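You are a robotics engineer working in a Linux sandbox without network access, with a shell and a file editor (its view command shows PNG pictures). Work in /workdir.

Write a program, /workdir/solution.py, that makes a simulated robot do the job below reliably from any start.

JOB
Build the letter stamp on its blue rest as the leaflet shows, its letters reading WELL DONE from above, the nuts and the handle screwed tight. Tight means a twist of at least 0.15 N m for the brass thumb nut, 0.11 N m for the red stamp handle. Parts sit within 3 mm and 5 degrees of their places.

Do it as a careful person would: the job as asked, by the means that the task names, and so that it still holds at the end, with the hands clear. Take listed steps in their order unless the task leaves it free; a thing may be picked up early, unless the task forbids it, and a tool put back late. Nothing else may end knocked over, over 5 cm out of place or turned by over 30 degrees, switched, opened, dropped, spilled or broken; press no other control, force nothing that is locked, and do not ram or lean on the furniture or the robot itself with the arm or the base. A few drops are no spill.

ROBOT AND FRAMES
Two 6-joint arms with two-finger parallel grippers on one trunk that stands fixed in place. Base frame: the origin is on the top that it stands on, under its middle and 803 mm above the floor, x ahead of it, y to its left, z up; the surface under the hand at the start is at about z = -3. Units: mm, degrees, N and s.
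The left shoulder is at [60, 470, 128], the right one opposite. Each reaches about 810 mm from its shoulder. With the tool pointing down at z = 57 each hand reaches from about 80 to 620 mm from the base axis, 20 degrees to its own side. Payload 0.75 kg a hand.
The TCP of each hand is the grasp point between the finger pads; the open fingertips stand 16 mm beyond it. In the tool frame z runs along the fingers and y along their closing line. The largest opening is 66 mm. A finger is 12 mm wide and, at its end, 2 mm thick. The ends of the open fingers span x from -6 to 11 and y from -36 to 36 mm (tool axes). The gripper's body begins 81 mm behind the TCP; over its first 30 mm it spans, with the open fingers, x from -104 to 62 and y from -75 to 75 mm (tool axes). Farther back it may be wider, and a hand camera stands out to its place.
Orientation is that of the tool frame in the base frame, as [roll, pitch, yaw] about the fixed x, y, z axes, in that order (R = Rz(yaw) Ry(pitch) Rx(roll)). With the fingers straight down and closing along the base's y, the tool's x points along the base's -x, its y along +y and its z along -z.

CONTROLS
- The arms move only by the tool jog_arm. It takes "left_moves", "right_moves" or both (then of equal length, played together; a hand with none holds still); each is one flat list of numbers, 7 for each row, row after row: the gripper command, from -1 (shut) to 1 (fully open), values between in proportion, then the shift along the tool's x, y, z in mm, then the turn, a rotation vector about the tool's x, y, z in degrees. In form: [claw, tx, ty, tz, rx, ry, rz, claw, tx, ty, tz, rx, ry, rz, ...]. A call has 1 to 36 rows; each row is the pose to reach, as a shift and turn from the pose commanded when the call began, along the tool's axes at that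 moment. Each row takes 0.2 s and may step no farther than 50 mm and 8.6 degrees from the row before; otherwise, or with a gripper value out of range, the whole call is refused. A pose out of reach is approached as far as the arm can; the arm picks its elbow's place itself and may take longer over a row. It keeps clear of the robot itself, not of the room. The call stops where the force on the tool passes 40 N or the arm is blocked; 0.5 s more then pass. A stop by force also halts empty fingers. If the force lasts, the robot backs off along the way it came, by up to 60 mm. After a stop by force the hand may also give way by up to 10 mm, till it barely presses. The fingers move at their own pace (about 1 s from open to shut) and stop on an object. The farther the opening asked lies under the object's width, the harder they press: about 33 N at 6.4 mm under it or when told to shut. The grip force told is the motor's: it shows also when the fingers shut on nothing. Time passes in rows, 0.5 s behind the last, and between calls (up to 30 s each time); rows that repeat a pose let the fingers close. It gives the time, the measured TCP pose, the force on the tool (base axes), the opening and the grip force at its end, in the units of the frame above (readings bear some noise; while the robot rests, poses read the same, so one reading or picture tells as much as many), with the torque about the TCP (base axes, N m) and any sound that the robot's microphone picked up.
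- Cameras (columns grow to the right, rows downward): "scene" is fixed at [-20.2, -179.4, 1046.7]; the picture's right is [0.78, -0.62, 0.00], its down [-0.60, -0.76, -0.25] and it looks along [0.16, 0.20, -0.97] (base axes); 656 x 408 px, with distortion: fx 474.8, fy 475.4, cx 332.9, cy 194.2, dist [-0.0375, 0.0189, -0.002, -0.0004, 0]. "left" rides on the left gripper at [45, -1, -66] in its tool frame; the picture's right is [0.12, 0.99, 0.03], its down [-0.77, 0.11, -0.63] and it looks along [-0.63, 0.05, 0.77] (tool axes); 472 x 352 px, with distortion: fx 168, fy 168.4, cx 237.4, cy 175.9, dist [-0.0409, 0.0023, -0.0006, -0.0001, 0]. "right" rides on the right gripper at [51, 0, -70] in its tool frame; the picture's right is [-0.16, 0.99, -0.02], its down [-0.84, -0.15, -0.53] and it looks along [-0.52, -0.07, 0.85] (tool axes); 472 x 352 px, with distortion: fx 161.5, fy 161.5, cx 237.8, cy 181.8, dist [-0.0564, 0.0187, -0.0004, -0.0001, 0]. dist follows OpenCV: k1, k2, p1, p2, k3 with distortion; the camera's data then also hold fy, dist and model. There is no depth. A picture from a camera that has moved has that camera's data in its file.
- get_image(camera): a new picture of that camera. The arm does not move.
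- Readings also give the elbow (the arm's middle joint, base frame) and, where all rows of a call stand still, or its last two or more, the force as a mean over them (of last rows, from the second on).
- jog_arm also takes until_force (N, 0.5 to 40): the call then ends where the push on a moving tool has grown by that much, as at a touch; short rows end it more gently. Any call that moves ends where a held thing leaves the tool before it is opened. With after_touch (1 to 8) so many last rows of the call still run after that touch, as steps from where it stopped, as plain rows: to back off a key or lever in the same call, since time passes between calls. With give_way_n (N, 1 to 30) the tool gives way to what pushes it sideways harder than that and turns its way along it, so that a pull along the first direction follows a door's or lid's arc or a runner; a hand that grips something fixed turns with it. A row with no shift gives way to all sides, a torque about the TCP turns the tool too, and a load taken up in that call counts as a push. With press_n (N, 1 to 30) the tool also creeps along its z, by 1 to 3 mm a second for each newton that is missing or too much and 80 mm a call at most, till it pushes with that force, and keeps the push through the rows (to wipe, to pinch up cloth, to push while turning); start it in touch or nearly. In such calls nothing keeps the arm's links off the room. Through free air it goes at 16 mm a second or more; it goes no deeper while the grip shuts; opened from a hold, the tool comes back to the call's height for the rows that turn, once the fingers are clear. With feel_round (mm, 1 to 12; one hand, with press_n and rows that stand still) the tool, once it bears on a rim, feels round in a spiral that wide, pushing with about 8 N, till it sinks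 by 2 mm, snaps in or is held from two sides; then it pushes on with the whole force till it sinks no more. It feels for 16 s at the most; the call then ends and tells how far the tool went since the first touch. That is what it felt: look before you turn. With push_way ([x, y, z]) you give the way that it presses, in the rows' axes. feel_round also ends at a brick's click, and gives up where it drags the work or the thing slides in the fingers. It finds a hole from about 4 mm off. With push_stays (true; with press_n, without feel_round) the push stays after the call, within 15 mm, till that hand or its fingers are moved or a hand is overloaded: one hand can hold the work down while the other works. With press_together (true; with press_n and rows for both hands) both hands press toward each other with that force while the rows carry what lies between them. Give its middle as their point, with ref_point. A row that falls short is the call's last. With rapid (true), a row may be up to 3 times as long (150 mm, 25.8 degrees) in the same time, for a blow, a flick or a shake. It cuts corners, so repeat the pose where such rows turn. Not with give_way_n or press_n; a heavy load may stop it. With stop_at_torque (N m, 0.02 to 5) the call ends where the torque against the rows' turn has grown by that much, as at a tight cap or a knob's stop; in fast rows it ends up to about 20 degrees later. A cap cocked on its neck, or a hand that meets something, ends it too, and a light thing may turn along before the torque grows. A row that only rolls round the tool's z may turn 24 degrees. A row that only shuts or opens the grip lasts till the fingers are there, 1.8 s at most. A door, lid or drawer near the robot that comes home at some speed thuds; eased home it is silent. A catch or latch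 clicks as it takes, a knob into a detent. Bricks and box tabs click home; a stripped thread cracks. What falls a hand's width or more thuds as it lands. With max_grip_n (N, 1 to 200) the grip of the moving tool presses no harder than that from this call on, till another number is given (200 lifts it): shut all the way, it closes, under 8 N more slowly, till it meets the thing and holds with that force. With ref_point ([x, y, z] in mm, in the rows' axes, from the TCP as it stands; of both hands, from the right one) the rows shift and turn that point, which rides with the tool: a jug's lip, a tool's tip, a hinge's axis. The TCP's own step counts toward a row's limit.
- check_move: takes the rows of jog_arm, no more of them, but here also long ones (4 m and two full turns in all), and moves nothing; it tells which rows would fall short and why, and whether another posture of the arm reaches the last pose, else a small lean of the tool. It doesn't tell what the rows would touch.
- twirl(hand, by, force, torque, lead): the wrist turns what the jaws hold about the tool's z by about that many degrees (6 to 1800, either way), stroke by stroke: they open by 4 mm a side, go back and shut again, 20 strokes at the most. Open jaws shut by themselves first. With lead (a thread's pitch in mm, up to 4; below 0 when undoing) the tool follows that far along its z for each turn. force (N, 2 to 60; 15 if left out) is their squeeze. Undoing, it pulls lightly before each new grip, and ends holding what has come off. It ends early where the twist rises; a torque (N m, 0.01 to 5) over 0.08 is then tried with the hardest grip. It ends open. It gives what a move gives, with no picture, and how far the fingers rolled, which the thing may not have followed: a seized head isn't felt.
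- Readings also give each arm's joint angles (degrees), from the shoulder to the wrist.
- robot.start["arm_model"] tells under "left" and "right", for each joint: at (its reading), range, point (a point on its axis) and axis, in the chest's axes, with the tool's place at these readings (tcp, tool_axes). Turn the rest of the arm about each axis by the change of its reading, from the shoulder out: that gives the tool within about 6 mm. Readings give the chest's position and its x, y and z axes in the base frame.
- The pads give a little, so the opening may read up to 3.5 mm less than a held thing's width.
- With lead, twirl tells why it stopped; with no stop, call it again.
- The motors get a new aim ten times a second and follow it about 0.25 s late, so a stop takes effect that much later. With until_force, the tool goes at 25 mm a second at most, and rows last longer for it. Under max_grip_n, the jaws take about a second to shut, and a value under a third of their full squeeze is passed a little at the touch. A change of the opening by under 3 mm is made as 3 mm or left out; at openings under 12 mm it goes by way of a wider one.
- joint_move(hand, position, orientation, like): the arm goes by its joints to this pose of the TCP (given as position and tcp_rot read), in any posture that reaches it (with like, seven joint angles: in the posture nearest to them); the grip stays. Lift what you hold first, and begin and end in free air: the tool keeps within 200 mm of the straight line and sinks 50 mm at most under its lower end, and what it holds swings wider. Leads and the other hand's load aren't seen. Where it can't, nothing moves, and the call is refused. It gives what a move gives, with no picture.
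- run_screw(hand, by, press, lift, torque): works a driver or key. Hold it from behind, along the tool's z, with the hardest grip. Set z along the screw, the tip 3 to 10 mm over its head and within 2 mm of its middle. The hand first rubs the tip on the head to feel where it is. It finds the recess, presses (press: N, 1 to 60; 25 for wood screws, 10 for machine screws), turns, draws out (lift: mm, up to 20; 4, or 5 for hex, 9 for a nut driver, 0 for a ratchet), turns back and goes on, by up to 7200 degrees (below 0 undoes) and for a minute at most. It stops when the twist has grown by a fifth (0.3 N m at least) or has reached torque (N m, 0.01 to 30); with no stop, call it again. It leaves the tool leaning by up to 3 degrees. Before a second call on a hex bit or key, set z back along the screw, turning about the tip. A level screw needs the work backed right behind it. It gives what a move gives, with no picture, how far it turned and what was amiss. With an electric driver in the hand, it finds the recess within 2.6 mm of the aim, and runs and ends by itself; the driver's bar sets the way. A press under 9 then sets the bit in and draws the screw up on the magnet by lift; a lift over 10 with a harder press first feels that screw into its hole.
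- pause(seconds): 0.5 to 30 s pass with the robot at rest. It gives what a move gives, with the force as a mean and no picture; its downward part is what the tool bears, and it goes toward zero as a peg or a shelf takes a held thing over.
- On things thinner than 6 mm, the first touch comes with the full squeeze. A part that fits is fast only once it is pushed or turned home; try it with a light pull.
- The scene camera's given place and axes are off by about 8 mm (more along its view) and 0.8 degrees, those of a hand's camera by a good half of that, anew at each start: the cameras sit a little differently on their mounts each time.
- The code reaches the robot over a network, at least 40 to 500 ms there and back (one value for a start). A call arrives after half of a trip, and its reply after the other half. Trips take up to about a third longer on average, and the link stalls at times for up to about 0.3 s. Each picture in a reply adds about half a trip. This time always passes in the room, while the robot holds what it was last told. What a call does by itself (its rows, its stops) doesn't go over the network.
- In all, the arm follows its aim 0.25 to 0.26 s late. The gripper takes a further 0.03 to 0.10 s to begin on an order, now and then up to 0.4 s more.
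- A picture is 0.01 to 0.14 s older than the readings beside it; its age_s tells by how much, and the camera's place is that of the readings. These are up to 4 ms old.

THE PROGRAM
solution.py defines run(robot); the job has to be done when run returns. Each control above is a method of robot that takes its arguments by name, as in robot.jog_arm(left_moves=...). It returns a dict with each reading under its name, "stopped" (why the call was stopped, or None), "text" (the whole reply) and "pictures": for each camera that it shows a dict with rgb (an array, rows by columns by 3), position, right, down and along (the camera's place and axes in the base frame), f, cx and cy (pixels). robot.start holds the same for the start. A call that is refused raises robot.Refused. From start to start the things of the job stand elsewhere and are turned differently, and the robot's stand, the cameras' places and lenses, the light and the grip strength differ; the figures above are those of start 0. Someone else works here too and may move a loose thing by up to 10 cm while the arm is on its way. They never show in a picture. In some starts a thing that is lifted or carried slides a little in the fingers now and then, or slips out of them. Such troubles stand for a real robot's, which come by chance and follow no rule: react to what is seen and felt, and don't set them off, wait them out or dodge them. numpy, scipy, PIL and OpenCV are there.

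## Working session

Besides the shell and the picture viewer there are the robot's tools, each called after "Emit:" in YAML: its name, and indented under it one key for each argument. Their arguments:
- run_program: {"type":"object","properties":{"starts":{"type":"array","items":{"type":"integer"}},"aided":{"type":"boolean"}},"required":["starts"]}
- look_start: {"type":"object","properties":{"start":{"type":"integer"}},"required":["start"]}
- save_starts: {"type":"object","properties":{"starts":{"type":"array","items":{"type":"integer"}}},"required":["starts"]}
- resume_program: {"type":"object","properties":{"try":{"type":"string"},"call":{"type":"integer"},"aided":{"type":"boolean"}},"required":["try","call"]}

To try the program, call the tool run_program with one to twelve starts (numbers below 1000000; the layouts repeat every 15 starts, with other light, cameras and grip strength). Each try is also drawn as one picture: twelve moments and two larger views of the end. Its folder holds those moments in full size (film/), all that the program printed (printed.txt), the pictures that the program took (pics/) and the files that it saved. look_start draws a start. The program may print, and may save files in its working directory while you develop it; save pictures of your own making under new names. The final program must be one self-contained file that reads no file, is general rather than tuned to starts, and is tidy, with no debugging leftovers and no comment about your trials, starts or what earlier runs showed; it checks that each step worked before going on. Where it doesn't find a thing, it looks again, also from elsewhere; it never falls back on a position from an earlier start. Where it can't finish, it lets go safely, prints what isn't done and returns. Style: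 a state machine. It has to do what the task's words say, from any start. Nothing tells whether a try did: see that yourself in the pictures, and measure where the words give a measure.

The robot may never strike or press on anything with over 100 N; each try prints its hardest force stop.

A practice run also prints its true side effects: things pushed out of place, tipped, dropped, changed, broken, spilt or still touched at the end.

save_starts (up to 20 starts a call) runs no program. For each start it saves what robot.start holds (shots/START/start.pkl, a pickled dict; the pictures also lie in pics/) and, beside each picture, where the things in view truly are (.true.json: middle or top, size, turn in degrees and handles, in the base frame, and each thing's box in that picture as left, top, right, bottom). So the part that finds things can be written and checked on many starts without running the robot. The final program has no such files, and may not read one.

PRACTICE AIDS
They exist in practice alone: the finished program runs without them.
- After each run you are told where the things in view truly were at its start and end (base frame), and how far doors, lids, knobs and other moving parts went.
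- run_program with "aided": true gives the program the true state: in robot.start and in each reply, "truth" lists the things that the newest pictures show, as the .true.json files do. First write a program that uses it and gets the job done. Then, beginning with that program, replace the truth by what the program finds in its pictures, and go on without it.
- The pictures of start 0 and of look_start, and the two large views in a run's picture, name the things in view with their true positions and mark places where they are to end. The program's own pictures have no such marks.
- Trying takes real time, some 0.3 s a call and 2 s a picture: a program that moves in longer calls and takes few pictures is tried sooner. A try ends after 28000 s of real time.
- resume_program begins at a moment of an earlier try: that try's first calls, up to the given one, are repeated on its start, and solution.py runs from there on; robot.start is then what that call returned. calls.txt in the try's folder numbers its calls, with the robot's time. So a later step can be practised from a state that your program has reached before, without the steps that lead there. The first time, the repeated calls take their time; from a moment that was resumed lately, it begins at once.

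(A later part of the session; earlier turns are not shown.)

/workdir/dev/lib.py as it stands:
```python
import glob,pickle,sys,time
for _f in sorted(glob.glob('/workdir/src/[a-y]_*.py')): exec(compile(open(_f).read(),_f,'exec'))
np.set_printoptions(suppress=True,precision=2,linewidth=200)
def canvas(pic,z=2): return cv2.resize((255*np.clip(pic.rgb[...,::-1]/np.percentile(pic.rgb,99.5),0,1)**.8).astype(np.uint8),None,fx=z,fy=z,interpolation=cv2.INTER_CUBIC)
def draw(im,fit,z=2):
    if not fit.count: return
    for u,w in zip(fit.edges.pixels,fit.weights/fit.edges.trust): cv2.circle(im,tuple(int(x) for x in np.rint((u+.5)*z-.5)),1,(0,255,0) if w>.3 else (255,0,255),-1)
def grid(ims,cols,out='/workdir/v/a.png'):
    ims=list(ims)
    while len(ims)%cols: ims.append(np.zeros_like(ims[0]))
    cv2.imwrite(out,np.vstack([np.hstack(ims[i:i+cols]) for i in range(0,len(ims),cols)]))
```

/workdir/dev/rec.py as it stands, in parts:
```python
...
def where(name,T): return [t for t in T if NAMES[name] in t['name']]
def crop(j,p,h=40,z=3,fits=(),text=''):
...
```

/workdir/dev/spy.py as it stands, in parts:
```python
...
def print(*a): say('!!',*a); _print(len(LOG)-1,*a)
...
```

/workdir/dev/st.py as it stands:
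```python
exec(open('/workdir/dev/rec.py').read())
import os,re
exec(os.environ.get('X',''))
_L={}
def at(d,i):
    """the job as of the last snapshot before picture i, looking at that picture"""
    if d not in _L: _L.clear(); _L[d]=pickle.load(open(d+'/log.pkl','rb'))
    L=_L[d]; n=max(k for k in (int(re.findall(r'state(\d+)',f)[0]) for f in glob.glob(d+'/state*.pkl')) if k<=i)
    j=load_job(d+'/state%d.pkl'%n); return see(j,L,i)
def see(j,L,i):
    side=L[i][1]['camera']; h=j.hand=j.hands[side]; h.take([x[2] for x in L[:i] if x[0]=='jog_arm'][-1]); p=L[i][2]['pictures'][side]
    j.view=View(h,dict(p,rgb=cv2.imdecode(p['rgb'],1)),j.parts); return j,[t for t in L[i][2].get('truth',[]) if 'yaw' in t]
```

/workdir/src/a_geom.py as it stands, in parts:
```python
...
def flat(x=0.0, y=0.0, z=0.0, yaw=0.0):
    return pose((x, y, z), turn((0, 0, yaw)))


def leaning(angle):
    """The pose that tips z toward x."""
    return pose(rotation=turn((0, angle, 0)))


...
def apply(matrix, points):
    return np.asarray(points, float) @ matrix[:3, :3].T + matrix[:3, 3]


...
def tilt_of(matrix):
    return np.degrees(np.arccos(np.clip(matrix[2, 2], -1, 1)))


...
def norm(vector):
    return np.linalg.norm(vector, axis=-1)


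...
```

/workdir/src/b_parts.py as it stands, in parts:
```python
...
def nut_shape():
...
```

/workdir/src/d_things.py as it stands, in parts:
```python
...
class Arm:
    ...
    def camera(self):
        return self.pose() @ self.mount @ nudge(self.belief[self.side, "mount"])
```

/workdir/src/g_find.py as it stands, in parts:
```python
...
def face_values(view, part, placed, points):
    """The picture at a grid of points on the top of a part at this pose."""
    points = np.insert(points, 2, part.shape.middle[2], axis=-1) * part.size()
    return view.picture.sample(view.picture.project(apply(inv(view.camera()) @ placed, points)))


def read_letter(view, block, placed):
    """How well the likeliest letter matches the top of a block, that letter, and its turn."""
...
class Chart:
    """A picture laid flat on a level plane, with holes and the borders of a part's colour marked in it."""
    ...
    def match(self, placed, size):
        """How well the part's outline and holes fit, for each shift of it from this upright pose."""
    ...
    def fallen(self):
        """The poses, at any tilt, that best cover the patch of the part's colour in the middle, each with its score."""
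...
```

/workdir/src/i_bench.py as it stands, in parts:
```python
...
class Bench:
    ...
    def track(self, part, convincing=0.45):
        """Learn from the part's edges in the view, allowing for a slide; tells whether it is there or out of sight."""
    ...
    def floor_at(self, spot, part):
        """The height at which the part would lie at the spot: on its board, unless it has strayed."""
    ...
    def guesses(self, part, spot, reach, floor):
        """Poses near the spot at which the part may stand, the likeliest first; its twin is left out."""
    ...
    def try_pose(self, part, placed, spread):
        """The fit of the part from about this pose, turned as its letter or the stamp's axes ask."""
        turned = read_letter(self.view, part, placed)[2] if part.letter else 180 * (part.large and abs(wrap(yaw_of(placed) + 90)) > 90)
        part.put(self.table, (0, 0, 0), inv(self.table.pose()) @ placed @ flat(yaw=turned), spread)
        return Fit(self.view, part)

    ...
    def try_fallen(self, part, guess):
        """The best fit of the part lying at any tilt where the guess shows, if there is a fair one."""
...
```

```bash
cd /workdir && cat dev/rec.py; grep -n "FIND nut" runs/042_start68/say.txt | head; grep -n -A12 "FIND nut" runs/042_start68/say.txt | sed -n 28,80p | cut -c1-220; cat dev/at.py
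```

```text
exec(open('/workdir/dev/lib.py').read())
def load_job(f):
    class Un(pickle.Unpickler):
        def persistent_load(s,n): return None if n in('robot','none') else globals()[n]
    j=Un(open(f,'rb')).load()
    for b in j.blocks: b.shape=block_shape(b.letter)
    return j
def records(pat,tags):
    for d in sorted(sum((glob.glob(f'/workdir/runs/{p}*') for p in pat.split(',')),[])):
        L=pickle.load(open(d+'/log.pkl','rb'))
        for i,tag,spot in pickle.load(open(d+'/rec.pkl','rb')):
            if any(tag.startswith(t) for t in tags):
                j=load_job(d+'/state%d.pkl'%i); n,k,r=L[i]; p=r['pictures'][k['camera']]
                j.view=View(j.hand,dict(p,rgb=cv2.imdecode(p['rgb'],1)),j.parts)
                yield d[-2:],i,tag,np.array(spot,float),j,[t for t in r['truth'] if 'yaw' in t]
NAMES={'rest':'stamp rest','frame':'letter frame','plate':'back plate','nut':'thumb nut','handle':'stamp handle','letter W':'red letter','letter E':'yellow letter','letter L':'green letter','letter D':'blue letter','letter O':'orange letter','letter N':'purple letter'}
def where(name,T): return [t for t in T if NAMES[name] in t['name']]
def crop(j,p,h=40,z=3,fits=(),text=''):
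    pic=j.view.picture; c=np.clip(np.int32(pic.project(apply(inv(j.view.camera()),p))),0,(471,351))
    a=np.pad(pic.rgb[...,::-1],((h,h),(h,h),(0,0)))[c[1]:c[1]+2*h,c[0]:c[0]+2*h]
    im=cv2.resize((255*np.clip(a/np.percentile(a,99),0,1)**.7).astype(np.uint8),None,fx=z,fy=z,interpolation=cv2.INTER_CUBIC)
    for f in fits:
        if f and f.count:
            for u,w in zip(f.edges.pixels-c+h,f.weights/f.edges.trust): cv2.circle(im,tuple(int(x) for x in np.rint((u+.5)*z-.5)),1,(0,255,0) if w>.3 else (255,0,255),-1)
    cv2.putText(im,text,(3,12),0,.42,(0,0,0),3); cv2.putText(im,text,(3,12),0,.42,(255,255,255),1); return im
42:FIND nut
85:FIND nut
636:FIND nut
699:FIND nut
763:FIND nut
782:FIND nut
--
636:FIND nut
637-  go 521 r (44 -305 131) err (0.0 1.1 0.9) 0.3 F (0 -1 -0) j7 43
638- look 522 | guess 0.34@50,-299 0.06@38,-205 0.06@31,-202
639-  go 523 r (60 -288 93) err (-0.2 0.0 -2.3) 0.1 F (-0 -0 1) j7 37
640- look 524 | guess 0.35@50,-298 0.08@56,-290 0.04@38,-314 nu:52/0.47/1.4m0.2 nu:52/0.47/3.7m0.4 nu:52/0.23/0.6m0.1
641-  go 525 r (24 -219 131) err (-0.8 -0.3 0.6) 0.3 F (1 -3 -0) j7 45
642- look 526 | guess 0.17@50,-297 0.11@57,-306 0.06@144,-249
643-  go 527 r (109 -220 129) err (-0.2 -1.7 -0.7) 0.5 F (-0 -3 -1) j7 26
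644- look 528 | guess 0.06@22,-256 0.05@142,-174 0.05@-29,-359
645-  go 529 r (196 -218 130) err (1.7 0.9 0.1) 0.2 F (-2 -3 -2) j7 8
646- look 530 | guess 0.06@135,-177 0.06@107,-185 0.05@146,-173
647-  go 531 r (279 -219 131) err (-1.1 -0.3 0.9) 0.4 F (-2 -3 -2) j7 -4
648- look 532 | guess 0.06@153,-171 0.06@170,-235 0.06@140,-176
--
699:FIND nut
700-  go 580 l (281 310 134) err (0.6 0.1 -0.8) 0.2 F (3 -2 0) j7 34
701-  go 581 r (42 -309 129) err (0.5 0.1 -0.9) 0.1 F (-0 -1 -1) j7 144
702- look 582 | guess 0.20@49,-299 0.06@164,-275 0.06@59,-189
703-  go 583 r (25 -241 129) err (0.2 0.4 -0.8) 0.2 F (0 -2 -1) j7 146
704- look 584 | guess 0.17@48,-297 0.06@94,-176 0.06@129,-253
705-  go 585 r (109 -242 130) err (-0.6 -0.4 0.0) 0.2 F (-1 -2 -1) j7 125
706- look 586 | guess 0.15@51,-299 0.13@59,-291 0.09@41,-296
707-  go 587 r (195 -241 131) err (0.3 0.0 0.8) 0.1 F (-1 -2 -1) j7 106
708- look 588 | guess 0.13@59,-292 0.08@56,-305 0.05@149,-167
709-  go 589 r (279 -242 130) err (-0.8 -1.0 0.2) 0.1 F (-2 -2 -1) j7 93
710- look 590 | guess 0.05@169,-213 0.05@140,-233 0.05@140,-232
711-  go 591 r (137 -13 131) err (2.0 -1.1 0.7) 0.2 F (-1 -4 -1) j7 128
--
763:FIND nut
764-  go 640 l (281 311 136) err (0.9 1.3 0.6) 0.1 F (3 -2 0) j7 34
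765-  go 641 r (49 -308 131) err (0.1 0.0 1.1) 0.2 F (1 0 1) j7 92
766- look 642 | guess 0.32@50,-299 0.07@37,-206 0.06@90,-192
767-  go 643 r (65 -300 95) err (0.2 -0.4 0.5) 0.2 F (0 0 2) j7 86
768- look 644 | guess 0.28@50,-299 0.04@39,-314 0.04@71,-305 nu:51/0.56/2.0m0.3
769-  go 645 r (58 -286 94) err (-0.2 0.4 -0.9) 0.5 F (-1 -2 -1) j7 34
770- look 646
771- look 647 nu:48/0.53/2.5m0.2 nu:48/0.54/0.6m0.2
772-FOUND nut (49.7 -299.0 6.7) -5 tilt 0
773-GRASP nut t=1237 s=0.961
774-  grip yaw 90 lean 0 cramped 0
775-  go 648 r (50 -295 53) err (0.0 1.5 1.7) 0.3 F (1 0 1) j7 5
--
782:FIND nut
783-  go 652 r (61 -287 130) err (1.3 0.7 -0.4) 0.2 F (-0 -2 -2) j7 37
784- look 653 | guess 0.29@50,-299 0.06@93,-191 0.06@126,-182
785-  go 654 r (61 -288 95) err (0.6 0.2 0.1) 0.3 F (0 1 2) j7 37
786- look 655 | guess 0.35@50,-298 0.04@38,-314 0.04@71,-308 nu:52/0.52/1.4m0.2 nu:55/0.15/0.9m0.1 nu:54/0.25/2.6m0.1
787-  go 656 r (24 -219 129) err (-0.9 -0.2 -0.8) 0.1 F (0 -3 -1) j7 45
788- look 657 | guess 0.16@50,-296 0.10@53,-306 0.06@144,-248
789-  go 658 r (109 -218 131) err (-1.0 0.4 0.8) 0.2 F (-1 -3 0) j7 26
790- look 659 | guess 0.06@25,-257 0.06@138,-176 0.05@-29,-359
791-  go 660 r (194 -219 131) err (-0.8 -0.5 0.6) 0.3 F (-2 -2 -1) j7 9
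# at.py run x y z half zoom cols idx...  : crops around a point
exec(open('/workdir/dev/lib.py').read())
L=pickle.load(open(glob.glob('/workdir/runs/%s*'%sys.argv[1])[0]+'/log.pkl','rb')); P=np.array(sys.argv[2:5],float); h,z,cols=map(int,sys.argv[5:8]); ims=[]
for t in sys.argv[8:]:
    n,k,r=L[int(t)]; p=r['pictures'][k['camera']]; pic=Picture(dict(p,rgb=cv2.imdecode(p['rgb'],1))); c=np.clip(np.int32(pic.project(apply(inv(pic.told),P))),0,(471,351))
    a=np.pad(pic.rgb[...,::-1],((h,h),(h,h),(0,0)))[c[1]:c[1]+2*h,c[0]:c[0]+2*h]
    im=cv2.resize((255*np.clip(a/np.percentile(a,99),0,1)**.8).astype(np.uint8),None,fx=z,fy=z,interpolation=cv2.INTER_CUBIC); cv2.putText(im,t,(4,14),0,.5,(255,255,255),1); ims.append(im)
while len(ims)%cols: ims.append(0*ims[0])
cv2.imwrite('/workdir/v/a.png',np.vstack([np.hstack(ims[i:i+cols]) for i in range(0,len(ims),cols)]))
```

```bash
cd /workdir && export OMP_NUM_THREADS=1 && cat > dev/n1.py <<'E'
exec(open('/workdir/dev/st.py').read())
d=glob.glob('/workdir/runs/042_start68*')[0]; ims=[]
for i in (524,644,647,655):
    j,T=at(d,i); 
    part=[n for n in j.nuts if not n.known] ; part=part[0] if part else j.nuts[0]
    part.carrier=None; part.hint=np.array([50,-299.]); j.track(j.view.fingers,0.75)
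    spot=np.array([50,-299.]); floor=j.floor_at(spot,part); g=j.guesses(part,spot,25,floor)[:3]
    tr=[(np.round(t['middle'],0) if 'middle' in t else t,t.get('tilt')) for t in where('nut',T)]
    f=j.try_pose(part,g[0][1],(2.5,2.5,8,.1,.1,7)); a=crop(j,(50,-299,15),24,6,[f],'up %.2f m%.2f'%(f.support,f.marks))
    c=Chart(j.view,part,apply(g[0][1],part.shape.middle/2),20).fallen()
    print(i,tr,[(round(s,2),round(tilt_of(p))) for s,p in c])
    f2=j.try_fallen(part,g[0][1])
    if f2: P=j.view.camera()@f2.placed; print('  fallen',f2.support,f2.marks,P[:3,3],tilt_of(P))
    ims.append(np.vstack([crop(j,(50,-299,15),24,6,[],str(i)),a,crop(j,(50,-299,15),24,6,[f2],'fallen')]))
cv2.imwrite('/workdir/v/a.png',np.hstack(ims))
E
python dev/n1.py
```

```text
524 [({'name': 'brass thumb nut', 'centre': [172.0, 69.0, 42.0], 'size': [22.0, 21.0, 12.0], 'yaw': -126.0, 'tilt': 0, 'foot_top_z': [36.0, 48.0]}, 0), ({'name': 'brass thumb nut', 'centre': [52.0, -299.0, 12.0], 'size': [22.0, 21.0, 12.0], 'yaw': 72.0, 'tilt': 143, 'foot_top_z': [0.0, 25.0]}, 143)] [(np.float32(0.61), 20), (np.float32(0.61), 20), (np.float32(0.61), 20), (np.float32(0.61), 20), (np.float32(0.61), 20), (np.float32(0.61), 20), (np.float32(0.6), 40), (np.float32(0.6), 40), (np.float32(0.6), 40), (np.float32(0.61), 40), (np.float32(0.61), 40), (np.float32(0.61), 40), (np.float32(0.56), 115), (np.float32(0.59), 140), (np.float32(0.6), 140), (np.float32(0.6), 140), (np.float32(0.6), 140), (np.float32(0.6), 140), (np.float32(0.6), 140), (np.float32(0.6), 160), (np.float32(0.6), 160), (np.float32(0.6), 160), (np.float32(0.6), 160), (np.float32(0.6), 160), (np.float32(0.6), 160), (np.float32(0.58), 180), (np.float32(0.58), 180), (np.float32(0.58), 180), (np.float32(0.58), 180), (np.float32(0.58), 180), (np.float32(0.58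), 180)]
  fallen 0.5131755529141437 0.1555594538409418 [  53.9  -300.35   15.74] 30.098860995885587
644 [({'name': 'brass thumb nut', 'centre': [172.0, 69.0, 42.0], 'size': [22.0, 21.0, 12.0], 'yaw': -126.0, 'tilt': 0, 'foot_top_z': [36.0, 48.0]}, 0), ({'name': 'brass thumb nut', 'centre': [52.0, -299.0, 12.0], 'size': [22.0, 21.0, 12.0], 'yaw': 72.0, 'tilt': 143, 'foot_top_z': [0.0, 25.0]}, 143)] [(np.float32(0.6), 20), (np.float32(0.6), 20), (np.float32(0.6), 20), (np.float32(0.6), 20), (np.float32(0.6), 20), (np.float32(0.6), 20), (np.float32(0.59), 40), (np.float32(0.59), 40), (np.float32(0.6), 40), (np.float32(0.6), 40), (np.float32(0.6), 40), (np.float32(0.6), 40), (np.float32(0.56), 115), (np.float32(0.57), 115), (np.float32(0.57), 115), (np.float32(0.59), 140), (np.float32(0.59), 140), (np.float32(0.59), 140), (np.float32(0.59), 140), (np.float32(0.6), 140), (np.float32(0.6), 140), (np.float32(0.59), 160), (np.float32(0.59), 160), (np.float32(0.59), 160), (np.float32(0.59), 160), (np.float32(0.6), 160), (np.float32(0.6), 160), (np.float32(0.59), 180), (np.float32(0.59), 180), (np.float32(0.59), 180), (np.float32(0.59), 180), (np.float32(0.59), 180), (np.float32(0.59), 180)]
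  fallen 0.47946965321627444 0.6745553366444991 [  54.84 -295.73   -4.58] 45.70578312206504
647 [({'name': 'brass thumb nut', 'centre': [172.0, 69.0, 42.0], 'size': [22.0, 21.0, 12.0], 'yaw': -126.0, 'tilt': 0, 'foot_top_z': [36.0, 48.0]}, 0), ({'name': 'brass thumb nut', 'centre': [52.0, -299.0, 12.0], 'size': [22.0, 21.0, 12.0], 'yaw': 72.0, 'tilt': 143, 'foot_top_z': [0.0, 25.0]}, 143)] [(np.float32(0.61), 20), (np.float32(0.61), 20), (np.float32(0.61), 20), (np.float32(0.61), 20), (np.float32(0.61), 20), (np.float32(0.62), 20), (np.float32(0.6), 40), (np.float32(0.6), 40), (np.float32(0.6), 40), (np.float32(0.6), 40), (np.float32(0.61), 40), (np.float32(0.61), 40), (np.float32(0.56), 115), (np.float32(0.6), 140), (np.float32(0.6), 140), (np.float32(0.6), 140), (np.float32(0.6), 140), (np.float32(0.6), 140), (np.float32(0.6), 140), (np.float32(0.6), 160), (np.float32(0.6), 160), (np.float32(0.6), 160), (np.float32(0.6), 160), (np.float32(0.6), 160), (np.float32(0.6), 160), (np.float32(0.58), 180), (np.float32(0.58), 180), (np.float32(0.58), 180), (np.float32(0.58), 180), (np.float32(0.58), 180), (np.float32(0.58), 180)]
  fallen 0.6019607699848983 0.20105707987704521 [  49.93 -299.09   10.7 ] 8.844029720548072
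655 [({'name': 'brass thumb nut', 'centre': [172.0, 69.0, 42.0], 'size': [22.0, 21.0, 12.0], 'yaw': -126.0, 'tilt': 0, 'foot_top_z': [36.0, 48.0]}, 0), ({'name': 'brass thumb nut', 'centre': [52.0, -299.0, 12.0], 'size': [22.0, 21.0, 12.0], 'yaw': 72.0, 'tilt': 143, 'foot_top_z': [0.0, 25.0]}, 143)] [(np.float32(0.59), 20), (np.float32(0.6), 20), (np.float32(0.6), 20), (np.float32(0.6), 20), (np.float32(0.6), 20), (np.float32(0.6), 20), (np.float32(0.59), 40), (np.float32(0.59), 40), (np.float32(0.59), 40), (np.float32(0.59), 40), (np.float32(0.59), 40), (np.float32(0.59), 40), (np.float32(0.58), 140), (np.float32(0.58), 140), (np.float32(0.58), 140), (np.float32(0.58), 140), (np.float32(0.59), 140), (np.float32(0.59), 140), (np.float32(0.58), 160), (np.float32(0.58), 160), (np.float32(0.58), 160), (np.float32(0.58), 160), (np.float32(0.58), 160), (np.float32(0.59), 160), (np.float32(0.56), 180), (np.float32(0.56), 180), (np.float32(0.56), 180), (np.float32(0.56), 180), (np.float32(0.56), 180), (np.float32(0.56), 180)]
  fallen 0.6624865418278643 0.4763935617467593 [  53.96 -295.75    6.35] 38.36465971590896
```

View /workdir/v/a.png

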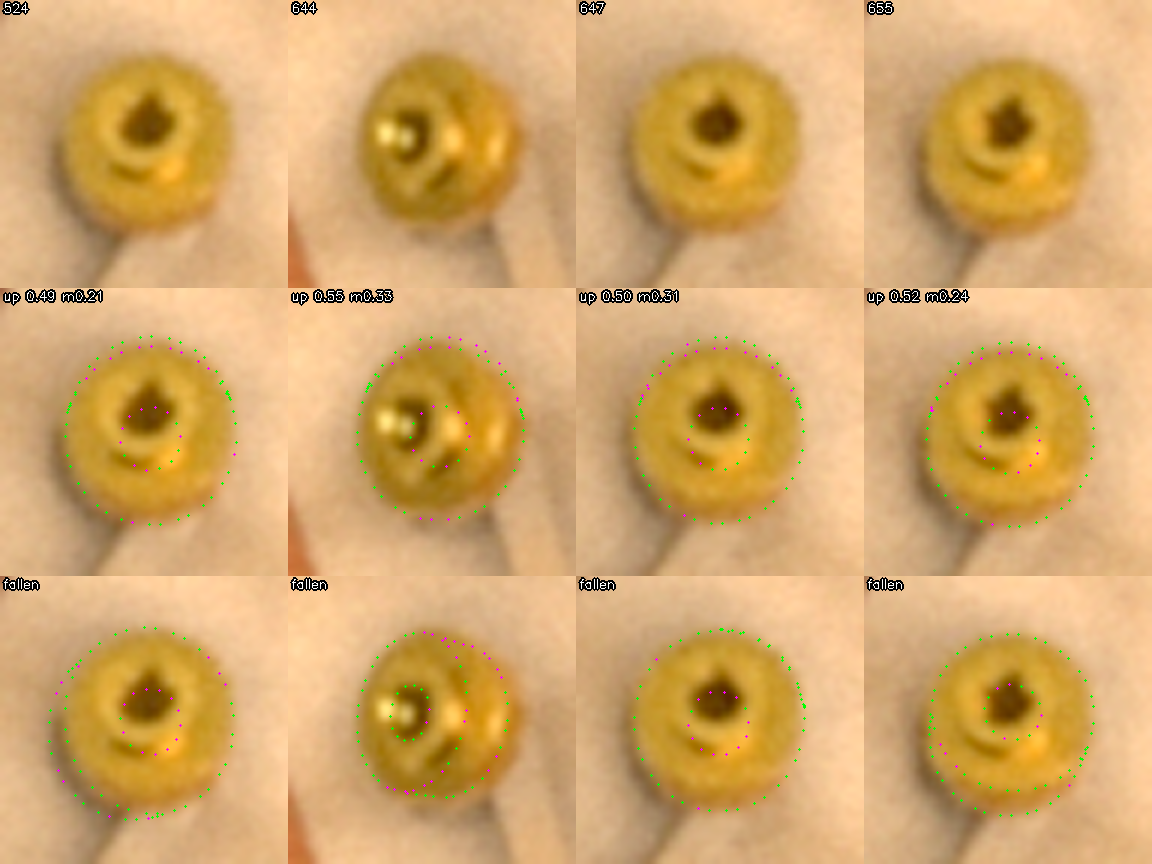

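```bash
cd /workdir && export OMP_NUM_THREADS=1 && python dev/at.py 042_start68 50 -299 15 36 5 3 649 650 651 644 642 582 2>&1 | tail -2; sed -n 775,782p runs/042_start68/say.txt | cut -c1-200; grep -n "look.*nu:" runs/042_start68/say.txt | head -20 | cut -c1-160
```

```text
                       ~^^^^^^^^^^^^
KeyError: 'pictures'
  go 648 r (50 -295 53) err (0.0 1.5 1.7) 0.3 F (1 0 1) j7 5
 look 649 nu:62/0.37/2.9m0.2 nu:67/0.40/2.2m0.3 MISSING ['nut']
!! nut: it is no longer where it lay
RECOVER nut t=1242 s=0.961
  claw 650 37 36.9 0.1
  go 651 r (51 -294 107) err (0.6 -0.1 -0.6) 0.2 F (1 -0 -4) j7 5
SNAP 651
FIND nut
50: look 40 | guess 0.31@-5,-200 0.05@-13,-190 0.05@8,-185 nu:48/0.58/1.0m0.3 nu:50/0.26/0.9m0.2 nu:59/0.22/1.1m0.2
54: look 44 fi:60/0.59/0.4 fi:60/0.59/0.5 | guess 0.35@34,-317 0.05@49,-305 0.02@14,-291 nu:48/0.50/1.9m0.3 nu:53/0.28/2.3m0.2 nu:55/0.30/1.4m0.1
67: look 57 | guess 0.54@78,329 0.11@67,329 0.08@87,347 nu:46/0.48/2.4m0.4 nu:49/0.52/3.5m0.4 nu:56/0.42/3.3m0.1
73: look 63 | guess 0.53@24,257 0.17@12,260 0.07@13,277 nu:50/0.44/2.5m0.3 nu:51/0.60/4.1m0.4 nu:49/0.29/1.3m0.1
80: look 70 | guess 0.31@-5,-200 0.05@-15,-192 0.05@12,-185 nu:52/0.58/0.8m0.5
83: look 73 nu:48/0.89/1.8
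95: look 83 | guess 0.34@33,-317 0.06@42,-317 0.05@23,-319 nu:51/0.55/2.0m0.2 nu:52/0.54/3.5m0.2 nu:50/0.32/1.6m0.2
108: look 96 | guess 0.53@24,259 0.17@12,261 0.08@12,278 nu:50/0.53/2.2m0.3 nu:50/0.47/3.0m0.4 nu:48/0.31/0.9m0.2
110: look 98 | guess 0.50@78,330 0.12@75,318 0.08@87,347 nu:43/0.44/1.1m0.5 nu:46/0.45/4.2m0.3 nu:57/0.41/2.5m0.3
127: look 115 | guess 0.34@33,-317 0.06@49,-305 0.06@53,-313 nu:52/0.62/0.6m0.5
130: look 118 nu:54/0.92/2.1
519: look 407 nu:62/0.72/0.9
521: look 409 nu:68/0.63/1.3
527: look 414 nu:58/0.83/1.2 re:255/0.59/2.8 re:255/0.58/1.4 st:79/0.48/0.9 st:83/0.49/1.0 pl:44/0.43/1.0m0.5 hand (-1.6 0.1 -18.7) 0.0 off (-0.0 0.3 40.9) fz (
530: look 416 nu:58/0.80/0.7 re:195/0.62/2.1 re:194/0.62/1.5 st:74/0.52/1.2 st:68/0.41/2.9 pl:42/0.52/0.7m0.3 hand (-1.6 0.0 -18.7) 0.0 off (-0.4 -0.5 14.3) fz 
534: look 420 nu:59/0.79/0.4 re:188/0.58/1.3 re:192/0.54/1.9 st:76/0.39/3.2 st:75/0.40/3.1 MISSING ['stack'] hand (-1.6 0.0 -18.7) 0.0 off (-0.1 -0.1 7.4) fz (-
536: look 423 nu:59/0.56/1.5 nu:60/0.54/0.5m0.6 re:151/0.68/1.9 st:141/0.49/2.1 st:140/0.49/1.2 pl:98/0.67/1.8 hand (-1.6 0.0 -18.4) 0.1 off (0.2 -0.3 6.4) fz (
540: look 427 re:276/0.54/1.7 re:288/0.54/1.0 st:141/0.50/0.9 st:145/0.48/1.7 nu:67/0.79/1.3 pl:120/0.53/2.7 off (0.4 -0.1 6.9) fz (0.1 0.0 -0.0)
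547: look 435 re:271/0.52/1.5 re:285/0.51/1.1 st:158/0.47/0.7 st:168/0.43/0.9 nu:68/0.78/0.8 pl:121/0.54/1.8 off (0.2 -0.1 5.8) fz (0.1 0.1 -0.0)
556: look 445 re:276/0.57/1.2 re:276/0.57/1.2 st:164/0.46/0.7 st:168/0.44/1.1 nu:66/0.77/0.9 pl:120/0.54/1.8 off (0.2 -0.1 4.8) fz (0.1 0.2 0.0)
```

```bash
cd /workdir && export OMP_NUM_THREADS=1 && cat > dev/n2.py <<'E'
exec(open('/workdir/dev/st.py').read())
d=glob.glob('/workdir/runs/042_start68*')[0]; ims=[]
for i,P in ((649,(50,-299,15)),(642,(50,-299,15)),(582,(50,-299,15)),(584,(50,-299,15)),(40,(-5,-200,15)),(70,(-5,-200,15)),(73,(-5,-200,15)),(407,(-5,-200,15)),(44,(34,-317,15)),(83,(34,-317,15)),(115,(34,-317,15)),(118,(34,-317,15))):
    j,T=at(d,i); j.track(j.view.fingers,0.75)
    ims.append(crop(j,P,28,5,[],str(i)))
cv2.imwrite('/workdir/v/a.png',np.vstack([np.hstack(ims[i:i+4]) for i in (0,4,8)]))
E
python dev/n2.py; sed -n 42,131p runs/042_start68/say.txt | grep -v "  go" | cut -c1-150 | head -60
```

```text
FIND nut
 look 34 | guess 0.26@33,-315 0.12@45,-308 0.10@81,-206
 look 36 | guess 0.06@111,-284 0.05@117,-156 0.05@106,-296
 look 38 | guess 0.29@-4,-200 0.23@32,-316 0.10@91,-176
 look 40 | guess 0.31@-5,-200 0.05@-13,-190 0.05@8,-185 nu:48/0.58/1.0m0.3 nu:50/0.26/0.9m0.2 nu:59/0.22/1.1m0.2
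 look 42 | guess 0.05@389,-134 0.05@140,-359 0.05@140,-359
 look 44 fi:60/0.59/0.4 fi:60/0.59/0.5 | guess 0.35@34,-317 0.05@49,-305 0.02@14,-291 nu:48/0.50/1.9m0.3 nu:53/0.28/2.3m0.2 nu:55/0.30/1.4m0.1
 look 46 | guess 0.05@-4,-129 0.05@-4,-129 0.05@-4,-128
 look 48 | guess 0.05@35,-129 0.05@35,-129 0.05@35,-128
 look 50 | guess 0.07@140,-124 0.05@131,-121 0.05@130,-129
 look 52 | guess 0.05@150,-129 0.05@150,-129 0.05@150,-128
 look 55 | guess 0.50@78,329 0.50@78,336 0.27@85,330
 look 57 | guess 0.54@78,329 0.11@67,329 0.08@87,347 nu:46/0.48/2.4m0.4 nu:49/0.52/3.5m0.4 nu:56/0.42/3.3m0.1
 look 59 | guess 0.06@124,352 0.05@116,352 0.05@55,100
 look 61 | guess 0.55@24,260 0.26@79,335 0.25@77,329
 look 63 | guess 0.53@24,257 0.17@12,260 0.07@13,277 nu:50/0.44/2.5m0.3 nu:51/0.60/4.1m0.4 nu:49/0.29/1.3m0.1
 look 65 | guess 0.05@383,149 0.05@199,359 0.05@140,100
 look 68 | guess 0.47@-3,-198 0.13@5,-204 0.09@88,-235
 look 70 | guess 0.31@-5,-200 0.05@-15,-192 0.05@12,-185 nu:52/0.58/0.8m0.5
 look 72
 look 73 nu:48/0.89/1.8
FOUND nut (-6.1 -200.9 -0.1) -3 tilt 0
FIND nut
 look 75 | guess 0.24@30,-316 0.10@90,-177 0.09@24,-306
 look 77 | guess 0.26@32,-316 0.12@44,-308 0.10@86,-226
 look 79 | guess 0.06@110,-284 0.05@107,-296 0.05@111,-268
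 look 81 | guess 0.05@-4,-129 0.05@-4,-129 0.05@-4,-128
 look 83 | guess 0.34@33,-317 0.06@42,-317 0.05@23,-319 nu:51/0.55/2.0m0.2 nu:52/0.54/3.5m0.2 nu:50/0.32/1.6m0.2
 look 85 | guess 0.05@35,-129 0.05@35,-129 0.05@35,-128
 look 87 | guess 0.05@386,-331 0.05@140,-359 0.05@140,-359
 look 89 | guess 0.06@137,-126 0.05@85,-129 0.05@85,-129
 look 91 | guess 0.05@150,-129 0.05@150,-129 0.05@150,-128
 look 94 | guess 0.56@24,260 0.27@82,335 0.27@75,329
 look 96 | guess 0.53@24,259 0.17@12,261 0.08@12,278 nu:50/0.53/2.2m0.3 nu:50/0.47/3.0m0.4 nu:48/0.31/0.9m0.2
 look 98 | guess 0.50@78,330 0.12@75,318 0.08@87,347 nu:43/0.44/1.1m0.5 nu:46/0.45/4.2m0.3 nu:57/0.41/2.5m0.3
 look 100 | guess 0.51@76,329 0.50@76,335 0.28@85,335
 look 102 | guess 0.06@123,352 0.05@115,352 0.05@55,100
 look 104 | guess 0.05@393,146 0.05@382,148 0.05@199,359
 look 107 | guess 0.27@32,-317 0.10@45,-238 0.09@42,-219
 look 109 | guess 0.09@88,-236 0.09@82,-216 0.09@93,-256
 look 111 | guess 0.10@79,-204 0.10@88,-179 0.10@73,-206
 look 113 | guess 0.05@22,15 0.05@14,16 0.05@-4,-129
 look 115 | guess 0.34@33,-317 0.06@49,-305 0.06@53,-313 nu:52/0.62/0.6m0.5
 look 117
 look 118 nu:54/0.92/2.1
FOUND nut (33.6 -318.2 0.0) -2 tilt 0
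```

View /workdir/v/a.png

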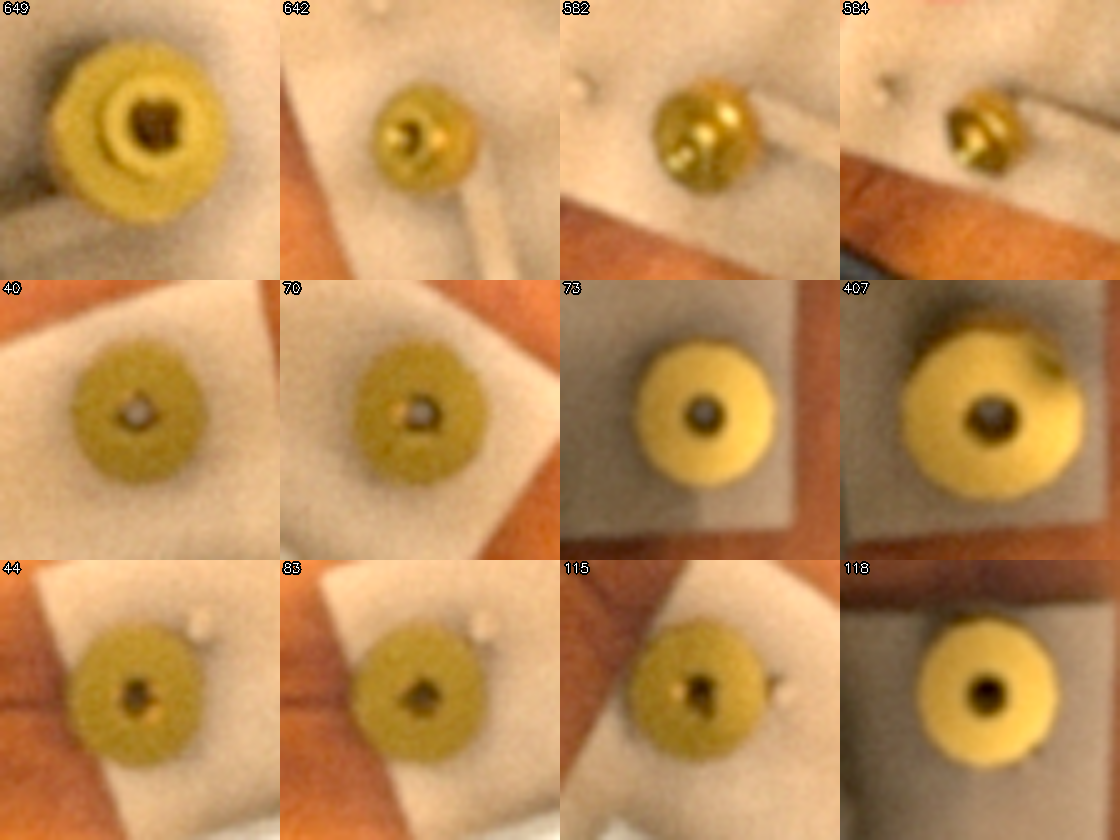

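```bash
cd /workdir && export OMP_NUM_THREADS=1 && cat > dev/n3.py <<'E'
exec(open('/workdir/dev/st.py').read())
d=glob.glob('/workdir/runs/042_start68*')[0]; ims=[]
JS=[]
for i in (524,644,647,655,649):
    j,T=at(d,i); j.track(j.view.fingers,0.75); part=j.nuts[1]; JS.append((j,part))
def best(j,part,yaws):
    part.carrier=None; part.hint=np.array([50,-299.]); g=j.guesses(part,part.hint,25,3)[0][1]; c=apply(g,(0,0,12))
    R=[]
    for yaw in yaws:
        f=j.try_pose(part,flat(*c,yaw)@leaning(143)@flat(z=-7),(2,2,4,3,3,1)); R.append((f.support,f.marks,yaw,f))
    return max(R,key=lambda r:r[0]+r[1]*.3)
for j,part in JS: print(best(j,part,range(0,360,20))[:3])
Y=best(*JS[1],range(0,360,20))[2]
for BOSS_WIDTH in (11,12,13,14):
  for BOSS_TOP in (3,4,5):
   for NUT_HOLE in (6.5,7.7):
    r=[]
    for j,part in JS: part.shape=nut_shape(); r.append(best(j,part,(Y-15,Y,Y+15))[:2])
    print(BOSS_WIDTH,BOSS_TOP,NUT_HOLE,np.round(np.mean(r,0),2),np.round(np.array(r)[:,0],2))
E
python dev/n3.py
```

```text
(np.float64(0.48894877246100826), np.float64(0.6482220112449505), 60)
(np.float64(0.5408209637415046), np.float64(0.6854797115574811), 40)
(np.float64(0.5253309101415414), np.float64(0.4836344260613252), 40)
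(np.float64(0.5636974028784972), np.float64(0.4906986035082594), 40)
(np.float64(0.48255544776797804), np.float64(0.6371060139032717), 60)
11 3 6.5 [0.62 0.7 ] [0.66 0.62 0.62 0.65 0.54]
11 3 7.7 [0.64 0.54] [0.65 0.66 0.61 0.68 0.58]
11 4 6.5 [0.6  0.73] [0.65 0.63 0.58 0.63 0.51]
11 4 7.7 [0.63 0.46] [0.66 0.65 0.6  0.66 0.56]
11 5 6.5 [0.62 0.77] [0.66 0.6  0.61 0.63 0.59]
11 5 7.7 [0.59 0.39] [0.62 0.59 0.59 0.64 0.54]
12 3 6.5 [0.62 0.7 ] [0.67 0.61 0.63 0.68 0.54]
12 3 7.7 [0.61 0.59] [0.63 0.59 0.6  0.61 0.59]
12 4 6.5 [0.61 0.69] [0.67 0.65 0.58 0.65 0.51]
12 4 7.7 [0.6  0.54] [0.63 0.59 0.59 0.59 0.58]
12 5 6.5 [0.63 0.73] [0.67 0.64 0.62 0.64 0.57]
12 5 7.7 [0.58 0.55] [0.62 0.6  0.55 0.57 0.57]
13 3 6.5 [0.58 0.7 ] [0.63 0.57 0.59 0.61 0.52]
13 3 7.7 [0.57 0.63] [0.58 0.58 0.57 0.57 0.55]
13 4 6.5 [0.56 0.68] [0.59 0.61 0.55 0.6  0.47]
13 4 7.7 [0.54 0.53] [0.56 0.53 0.54 0.56 0.52]
13 5 6.5 [0.52 0.64] [0.56 0.58 0.48 0.53 0.45]
13 5 7.7 [0.51 0.51] [0.55 0.58 0.49 0.51 0.44]
14 3 6.5 [0.55 0.7 ] [0.56 0.54 0.58 0.58 0.45]
14 3 7.7 [0.53 0.62] [0.51 0.54 0.55 0.56 0.52]
14 4 6.5 [0.53 0.67] [0.53 0.58 0.51 0.59 0.42]
14 4 7.7 [0.52 0.48] [0.52 0.5  0.51 0.57 0.51]
14 5 6.5 [0.5  0.43] [0.51 0.53 0.47 0.54 0.44]
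14 5 7.7 [0.5 0.3] [0.48 0.54 0.49 0.53 0.47]
```

```bash
cd /workdir && export OMP_NUM_THREADS=1 && cat > dev/n4.py <<'E'
exec(open('/workdir/dev/st.py').read())
OUT=[]
BOSS_WIDTH=12
for d in sorted(glob.glob('/workdir/runs/03[5-9]*')+glob.glob('/workdir/runs/04*')):
    if not os.path.exists(d+'/say.txt'): continue
    for line in open(d+'/say.txt'):
        m=re.match(r' look (\d+).*\| guess (\d\.\d+)@(-?\d+),(-?\d+).* nu:',line)
        if not m: continue
        i=int(m[1]); spot=np.array([float(m[3]),float(m[4])])
        try: j,T=at(d,i)
        except Exception as e: continue
        j.track(j.view.fingers,0.75); part=j.nuts[1]
        for n in j.nuts: n.carrier=None
        part.hint=None
        T=[t for t in T if 'centre' in t and max(t['size'][:2])<60]
        t=min(T,key=lambda t:norm(np.array(t['centre'][:2])-spot),default=None)
        name=(t['name'][:10],t.get('tilt')) if t and norm(np.array(t['centre'][:2])-spot)<14 else ('none',0)
        g=j.guesses(part,spot,25,j.floor_at(spot,part))[0]
        r=[]
        for NUT_HOLE in (6.3,7,7.7):
            part.shape=nut_shape(); f=j.try_pose(part,g[1],(2.5,2.5,2.5,.1,.1,7)); r+=[f.support,f.marks]
        ticks=np.arange(-20,21)/2
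        face=face_values(j.view,part,g[1],np.dstack(np.meshgrid(ticks,ticks)))@np.float32([.3,.5,.2])
        sheet=cv2.circle(np.zeros((401,401),np.float32),(200,200),58,1,-1); sheet=-cv2.GaussianBlur(sheet,None,12)[60:-60:10,60:-60:10]
        dot=cv2.matchTemplate(face,sheet,cv2.TM_CCOEFF_NORMED).max()
        print(d[-11:],i,name,'%.2f'%g[0],np.round(r,2),'dot %.2f let %.2f'%(dot,read_letter(j.view,part,g[1])[0]))
E
python dev/n4.py
```

```text
035_start44 94 ('brass thum', 0) 0.67 [0.8  0.79 0.73 0.65 0.74 0.68] dot 0.58 let 0.51
035_start44 98 ('brass thum', 0) 0.72 [0.82 0.7  0.76 0.54 0.81 0.64] dot 0.44 let 0.37
035_start49 40 ('brass thum', 0) 0.70 [0.65 0.61 0.7  0.67 0.69 0.6 ] dot 0.92 let 0.63
035_start49 44 ('brass thum', 0) 0.74 [0.74 0.82 0.72 0.7  0.66 0.59] dot 0.92 let 0.65
036_start49 738 ('brass thum', 0) 0.84 [0. 1. 0. 1. 0. 1.] dot 0.84 let 0.56
036_start49 766 ('brass thum', 0) 0.89 [0. 1. 0. 1. 0. 1.] dot 0.92 let 0.68
036_start49 792 ('brass thum', 0) 0.85 [0.79 0.48 0.9  0.86 0.93 0.96] dot 0.90 let 0.68
036_start49 802 ('brass thum', 0) 0.88 [0. 1. 0. 1. 0. 1.] dot 0.91 let 0.66
036_start49 828 ('brass thum', 0) 0.85 [0.79 0.4  0.89 0.82 0.92 0.96] dot 0.89 let 0.69
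036_start49 836 ('brass thum', 0) 0.86 [0. 1. 0. 1. 0. 1.] dot 0.94 let 0.66
036_start49 842 ('brass thum', 0) 0.87 [0. 1. 0. 1. 0. 1.] dot 0.94 let 0.67
036_start49 872 ('brass thum', 0) 0.85 [0. 1. 0. 1. 0. 1.] dot 0.94 let 0.67
036_start49 906 ('brass thum', 0) 0.83 [0. 1. 0. 1. 0. 1.] dot 0.94 let 0.67
036_start49 938 ('brass thum', 0) 0.85 [0. 1. 0. 1. 0. 1.] dot 0.97 let 0.66
036_start49 966 ('brass thum', 0) 0.88 [0. 1. 0. 1. 0. 1.] dot 0.91 let 0.67
036_start49 996 ('brass thum', 0) 0.84 [0.77 0.4  0.89 0.81 0.93 0.99] dot 0.90 let 0.69
039_start51 44 ('brass thum', 0) 0.63 [0.76 0.81 0.72 0.66 0.78 0.8 ] dot 0.88 let 0.57
039_start51 48 ('brass thum', 0) 0.62 [0.84 0.9  0.8  0.78 0.78 0.72] dot 0.88 let 0.60
039_start51 311 ('brass thum', 0) 0.68 [0.77 0.84 0.75 0.74 0.73 0.69] dot 0.93 let 0.58
039_start53 36 ('brass thum', 0) 0.73 [0.79 0.82 0.73 0.58 0.72 0.53] dot 0.93 let 0.62
039_start53 40 ('brass thum', 0) 0.68 [0.82 0.74 0.82 0.72 0.84 0.84] dot 0.55 let 0.43
039_start56 46 ('brass thum', 0) 0.65 [0.62 0.63 0.54 0.42 0.55 0.52] dot 0.93 let 0.57
039_start56 50 ('brass thum', 0) 0.63 [0.66 0.68 0.58 0.39 0.6  0.46] dot 0.58 let 0.55
039_start56 58 ('none', 0) 0.20 [0.2  0.34 0.18 0.23 0.16 0.25] dot 0.38 let 0.49
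039_start56 62 ('brass thum', 0) 0.62 [0.63 0.72 0.57 0.43 0.53 0.26] dot 0.76 let 0.57
039_start56 64 ('none', 0) 0.20 [0.25 0.38 0.24 0.26 0.22 0.19] dot 0.29 let 0.53
039_start56 66 ('none', 0) 0.21 [0.27 0.23 0.25 0.21 0.26 0.14] dot 0.42 let 0.59
039_start56 77 ('yellow let', 0) 0.58 [0.47 0.28 0.5  0.34 0.5  0.35] dot 0.35 let 0.69
039_start56 79 ('yellow let', 0) 0.56 [0.6  0.32 0.59 0.3  0.55 0.28] dot 0.33 let 0.77
039_start56 90 ('brass thum', 0) 0.61 [0.65 0.42 0.59 0.24 0.67 0.42] dot 0.56 let 0.54
040_start34 42 ('brass thum', 0) 0.62 [0.62 0.58 0.65 0.68 0.65 0.74] dot 0.88 let 0.52
040_start34 46 ('brass thum', 0) 0.55 [0.73 0.76 0.71 0.7  0.66 0.59] dot 0.86 let 0.60
040_start34 511 ('brass thum', 0) 0.36 [0. 1. 0. 1. 0. 1.] dot 0.36 let 0.41
040_start56 46 ('brass thum', 0) 0.61 [0.65 0.65 0.62 0.4  0.58 0.6 ] dot 0.90 let 0.63
040_start56 50 ('brass thum', 0) 0.65 [0.64 0.54 0.57 0.34 0.58 0.45] dot 0.61 let 0.50
041_start60 40 ('brass thum', 0) 0.45 [0.8  0.81 0.73 0.6  0.69 0.58] dot 0.90 let 0.63
041_start60 46 ('brass thum', 0) 0.46 [0.78 0.67 0.79 0.72 0.78 0.64] dot 0.55 let 0.57
041_start61 38 ('brass thum', 0) 0.71 [0.81 0.81 0.74 0.51 0.79 0.75] dot 0.60 let 0.48
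041_start61 42 ('brass thum', 0) 0.75 [0.76 0.4  0.8  0.56 0.82 0.66] dot 0.61 let 0.56
041_start62 42 ('brass thum', 0) 0.52 [0.75 0.82 0.72 0.55 0.8  0.78] dot 0.88 let 0.56
041_start62 46 ('brass thum', 0) 0.46 [0.81 0.79 0.78 0.6  0.78 0.61] dot 0.54 let 0.54
041_start63 92 ('brass thum', 0) 0.32 [0.73 0.79 0.65 0.47 0.67 0.61] dot 0.86 let 0.58
041_start63 100 ('brass thum', 0) 0.37 [0.83 0.88 0.75 0.59 0.67 0.71] dot 0.91 let 0.61
042_start65 64 ('brass thum', 0) 0.57 [0.75 0.69 0.69 0.62 0.72 0.63] dot 0.61 let 0.54
042_start65 68 ('brass thum', 0) 0.50 [0.63 0.57 0.67 0.65 0.66 0.67] dot 0.63 let 0.60
042_start65 495 ('brass thum', 0) 0.24 [0. 1. 0. 1. 0. 1.] dot 0.34 let 0.48
042_start67 42 ('brass thum', 0) 0.32 [0.72 0.84 0.67 0.66 0.69 0.75] dot 0.87 let 0.55
042_start67 50 ('brass thum', 0) 0.34 [0.8  0.86 0.71 0.54 0.71 0.54] dot 0.77 let 0.62
042_start67 438 ('brass thum', 0) 0.19 [0. 1. 0. 1. 0. 1.] dot 0.71 let 0.66
042_start68 40 ('brass thum', 0) 0.31 [0.65 0.54 0.62 0.42 0.59 0.33] dot 0.61 let 0.56
042_start68 44 ('brass thum', 0) 0.34 [0.59 0.56 0.54 0.31 0.5  0.32] dot 0.91 let 0.53
042_start68 57 ('yellow let', 0) 0.52 [0.54 0.64 0.42 0.33 0.43 0.57] dot 0.27 let 0.83
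042_start68 63 ('yellow let', 0) 0.53 [0.46 0.45 0.49 0.54 0.49 0.39] dot 0.29 let 0.78
042_start68 70 ('brass thum', 0) 0.31 [0.63 0.64 0.56 0.43 0.56 0.47] dot 0.75 let 0.55
042_start68 83 ('brass thum', 0) 0.34 [0.7  0.76 0.63 0.58 0.54 0.21] dot 0.94 let 0.65
042_start68 96 ('yellow let', 0) 0.53 [0.57 0.47 0.54 0.78 0.58 0.51] dot 0.30 let 0.81
042_start68 98 ('yellow let', 0) 0.50 [0.5  0.76 0.56 0.42 0.4  0.23] dot 0.30 let 0.82
042_start68 115 ('brass thum', 0) 0.34 [0.56 0.41 0.57 0.31 0.62 0.51] dot 0.75 let 0.55
042_start68 524 ('brass thum', 143) 0.33 [0.47 0.19 0.48 0.17 0.49 0.21] dot 0.85 let 0.61
042_start68 612 ('brass thum', 143) 0.28 [0.62 0.32 0.61 0.28 0.59 0.24] dot 0.39 let 0.44
042_start68 644 ('brass thum', 143) 0.27 [0.58 0.32 0.58 0.32 0.53 0.31] dot 0.40 let 0.46
042_start68 655 ('brass thum', 143) 0.32 [0.53 0.26 0.5  0.14 0.5  0.24] dot 0.87 let 0.59
042_start69 44 ('brass thum', 0) 0.73 [0.86 0.82 0.82 0.63 0.88 0.88] dot 0.43 let 0.41
042_start69 48 ('brass thum', 0) 0.70 [0.83 0.68 0.83 0.68 0.88 0.85] dot 0.57 let 0.60
042_start70 52 ('brass thum', 0) 0.82 [0.8  0.72 0.7  0.6  0.74 0.84] dot 0.84 let 0.66
042_start70 56 ('brass thum', 0) 0.84 [0.76 0.78 0.73 0.69 0.63 0.44] dot 0.32 let 0.46
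042_start72 44 ('brass thum', 0) 0.67 [0.82 0.89 0.77 0.72 0.74 0.76] dot 0.65 let 0.59
042_start72 48 ('brass thum', 0) 0.66 [0.6  0.62 0.59 0.52 0.67 0.68] dot 0.71 let 0.62
042_start73 44 ('brass thum', 0) 0.44 [0.85 0.9  0.81 0.74 0.76 0.77] dot 0.66 let 0.61
042_start73 48 ('brass thum', 0) 0.44 [0.82 0.88 0.75 0.66 0.78 0.69] dot 0.68 let 0.64
042_start74 74 ('brass thum', 0) 0.66 [0.61 0.66 0.57 0.53 0.56 0.54] dot 0.67 let 0.58
042_start74 78 ('brass thum', 0) 0.68 [0.62 0.68 0.69 0.61 0.68 0.69] dot 0.62 let 0.66
```

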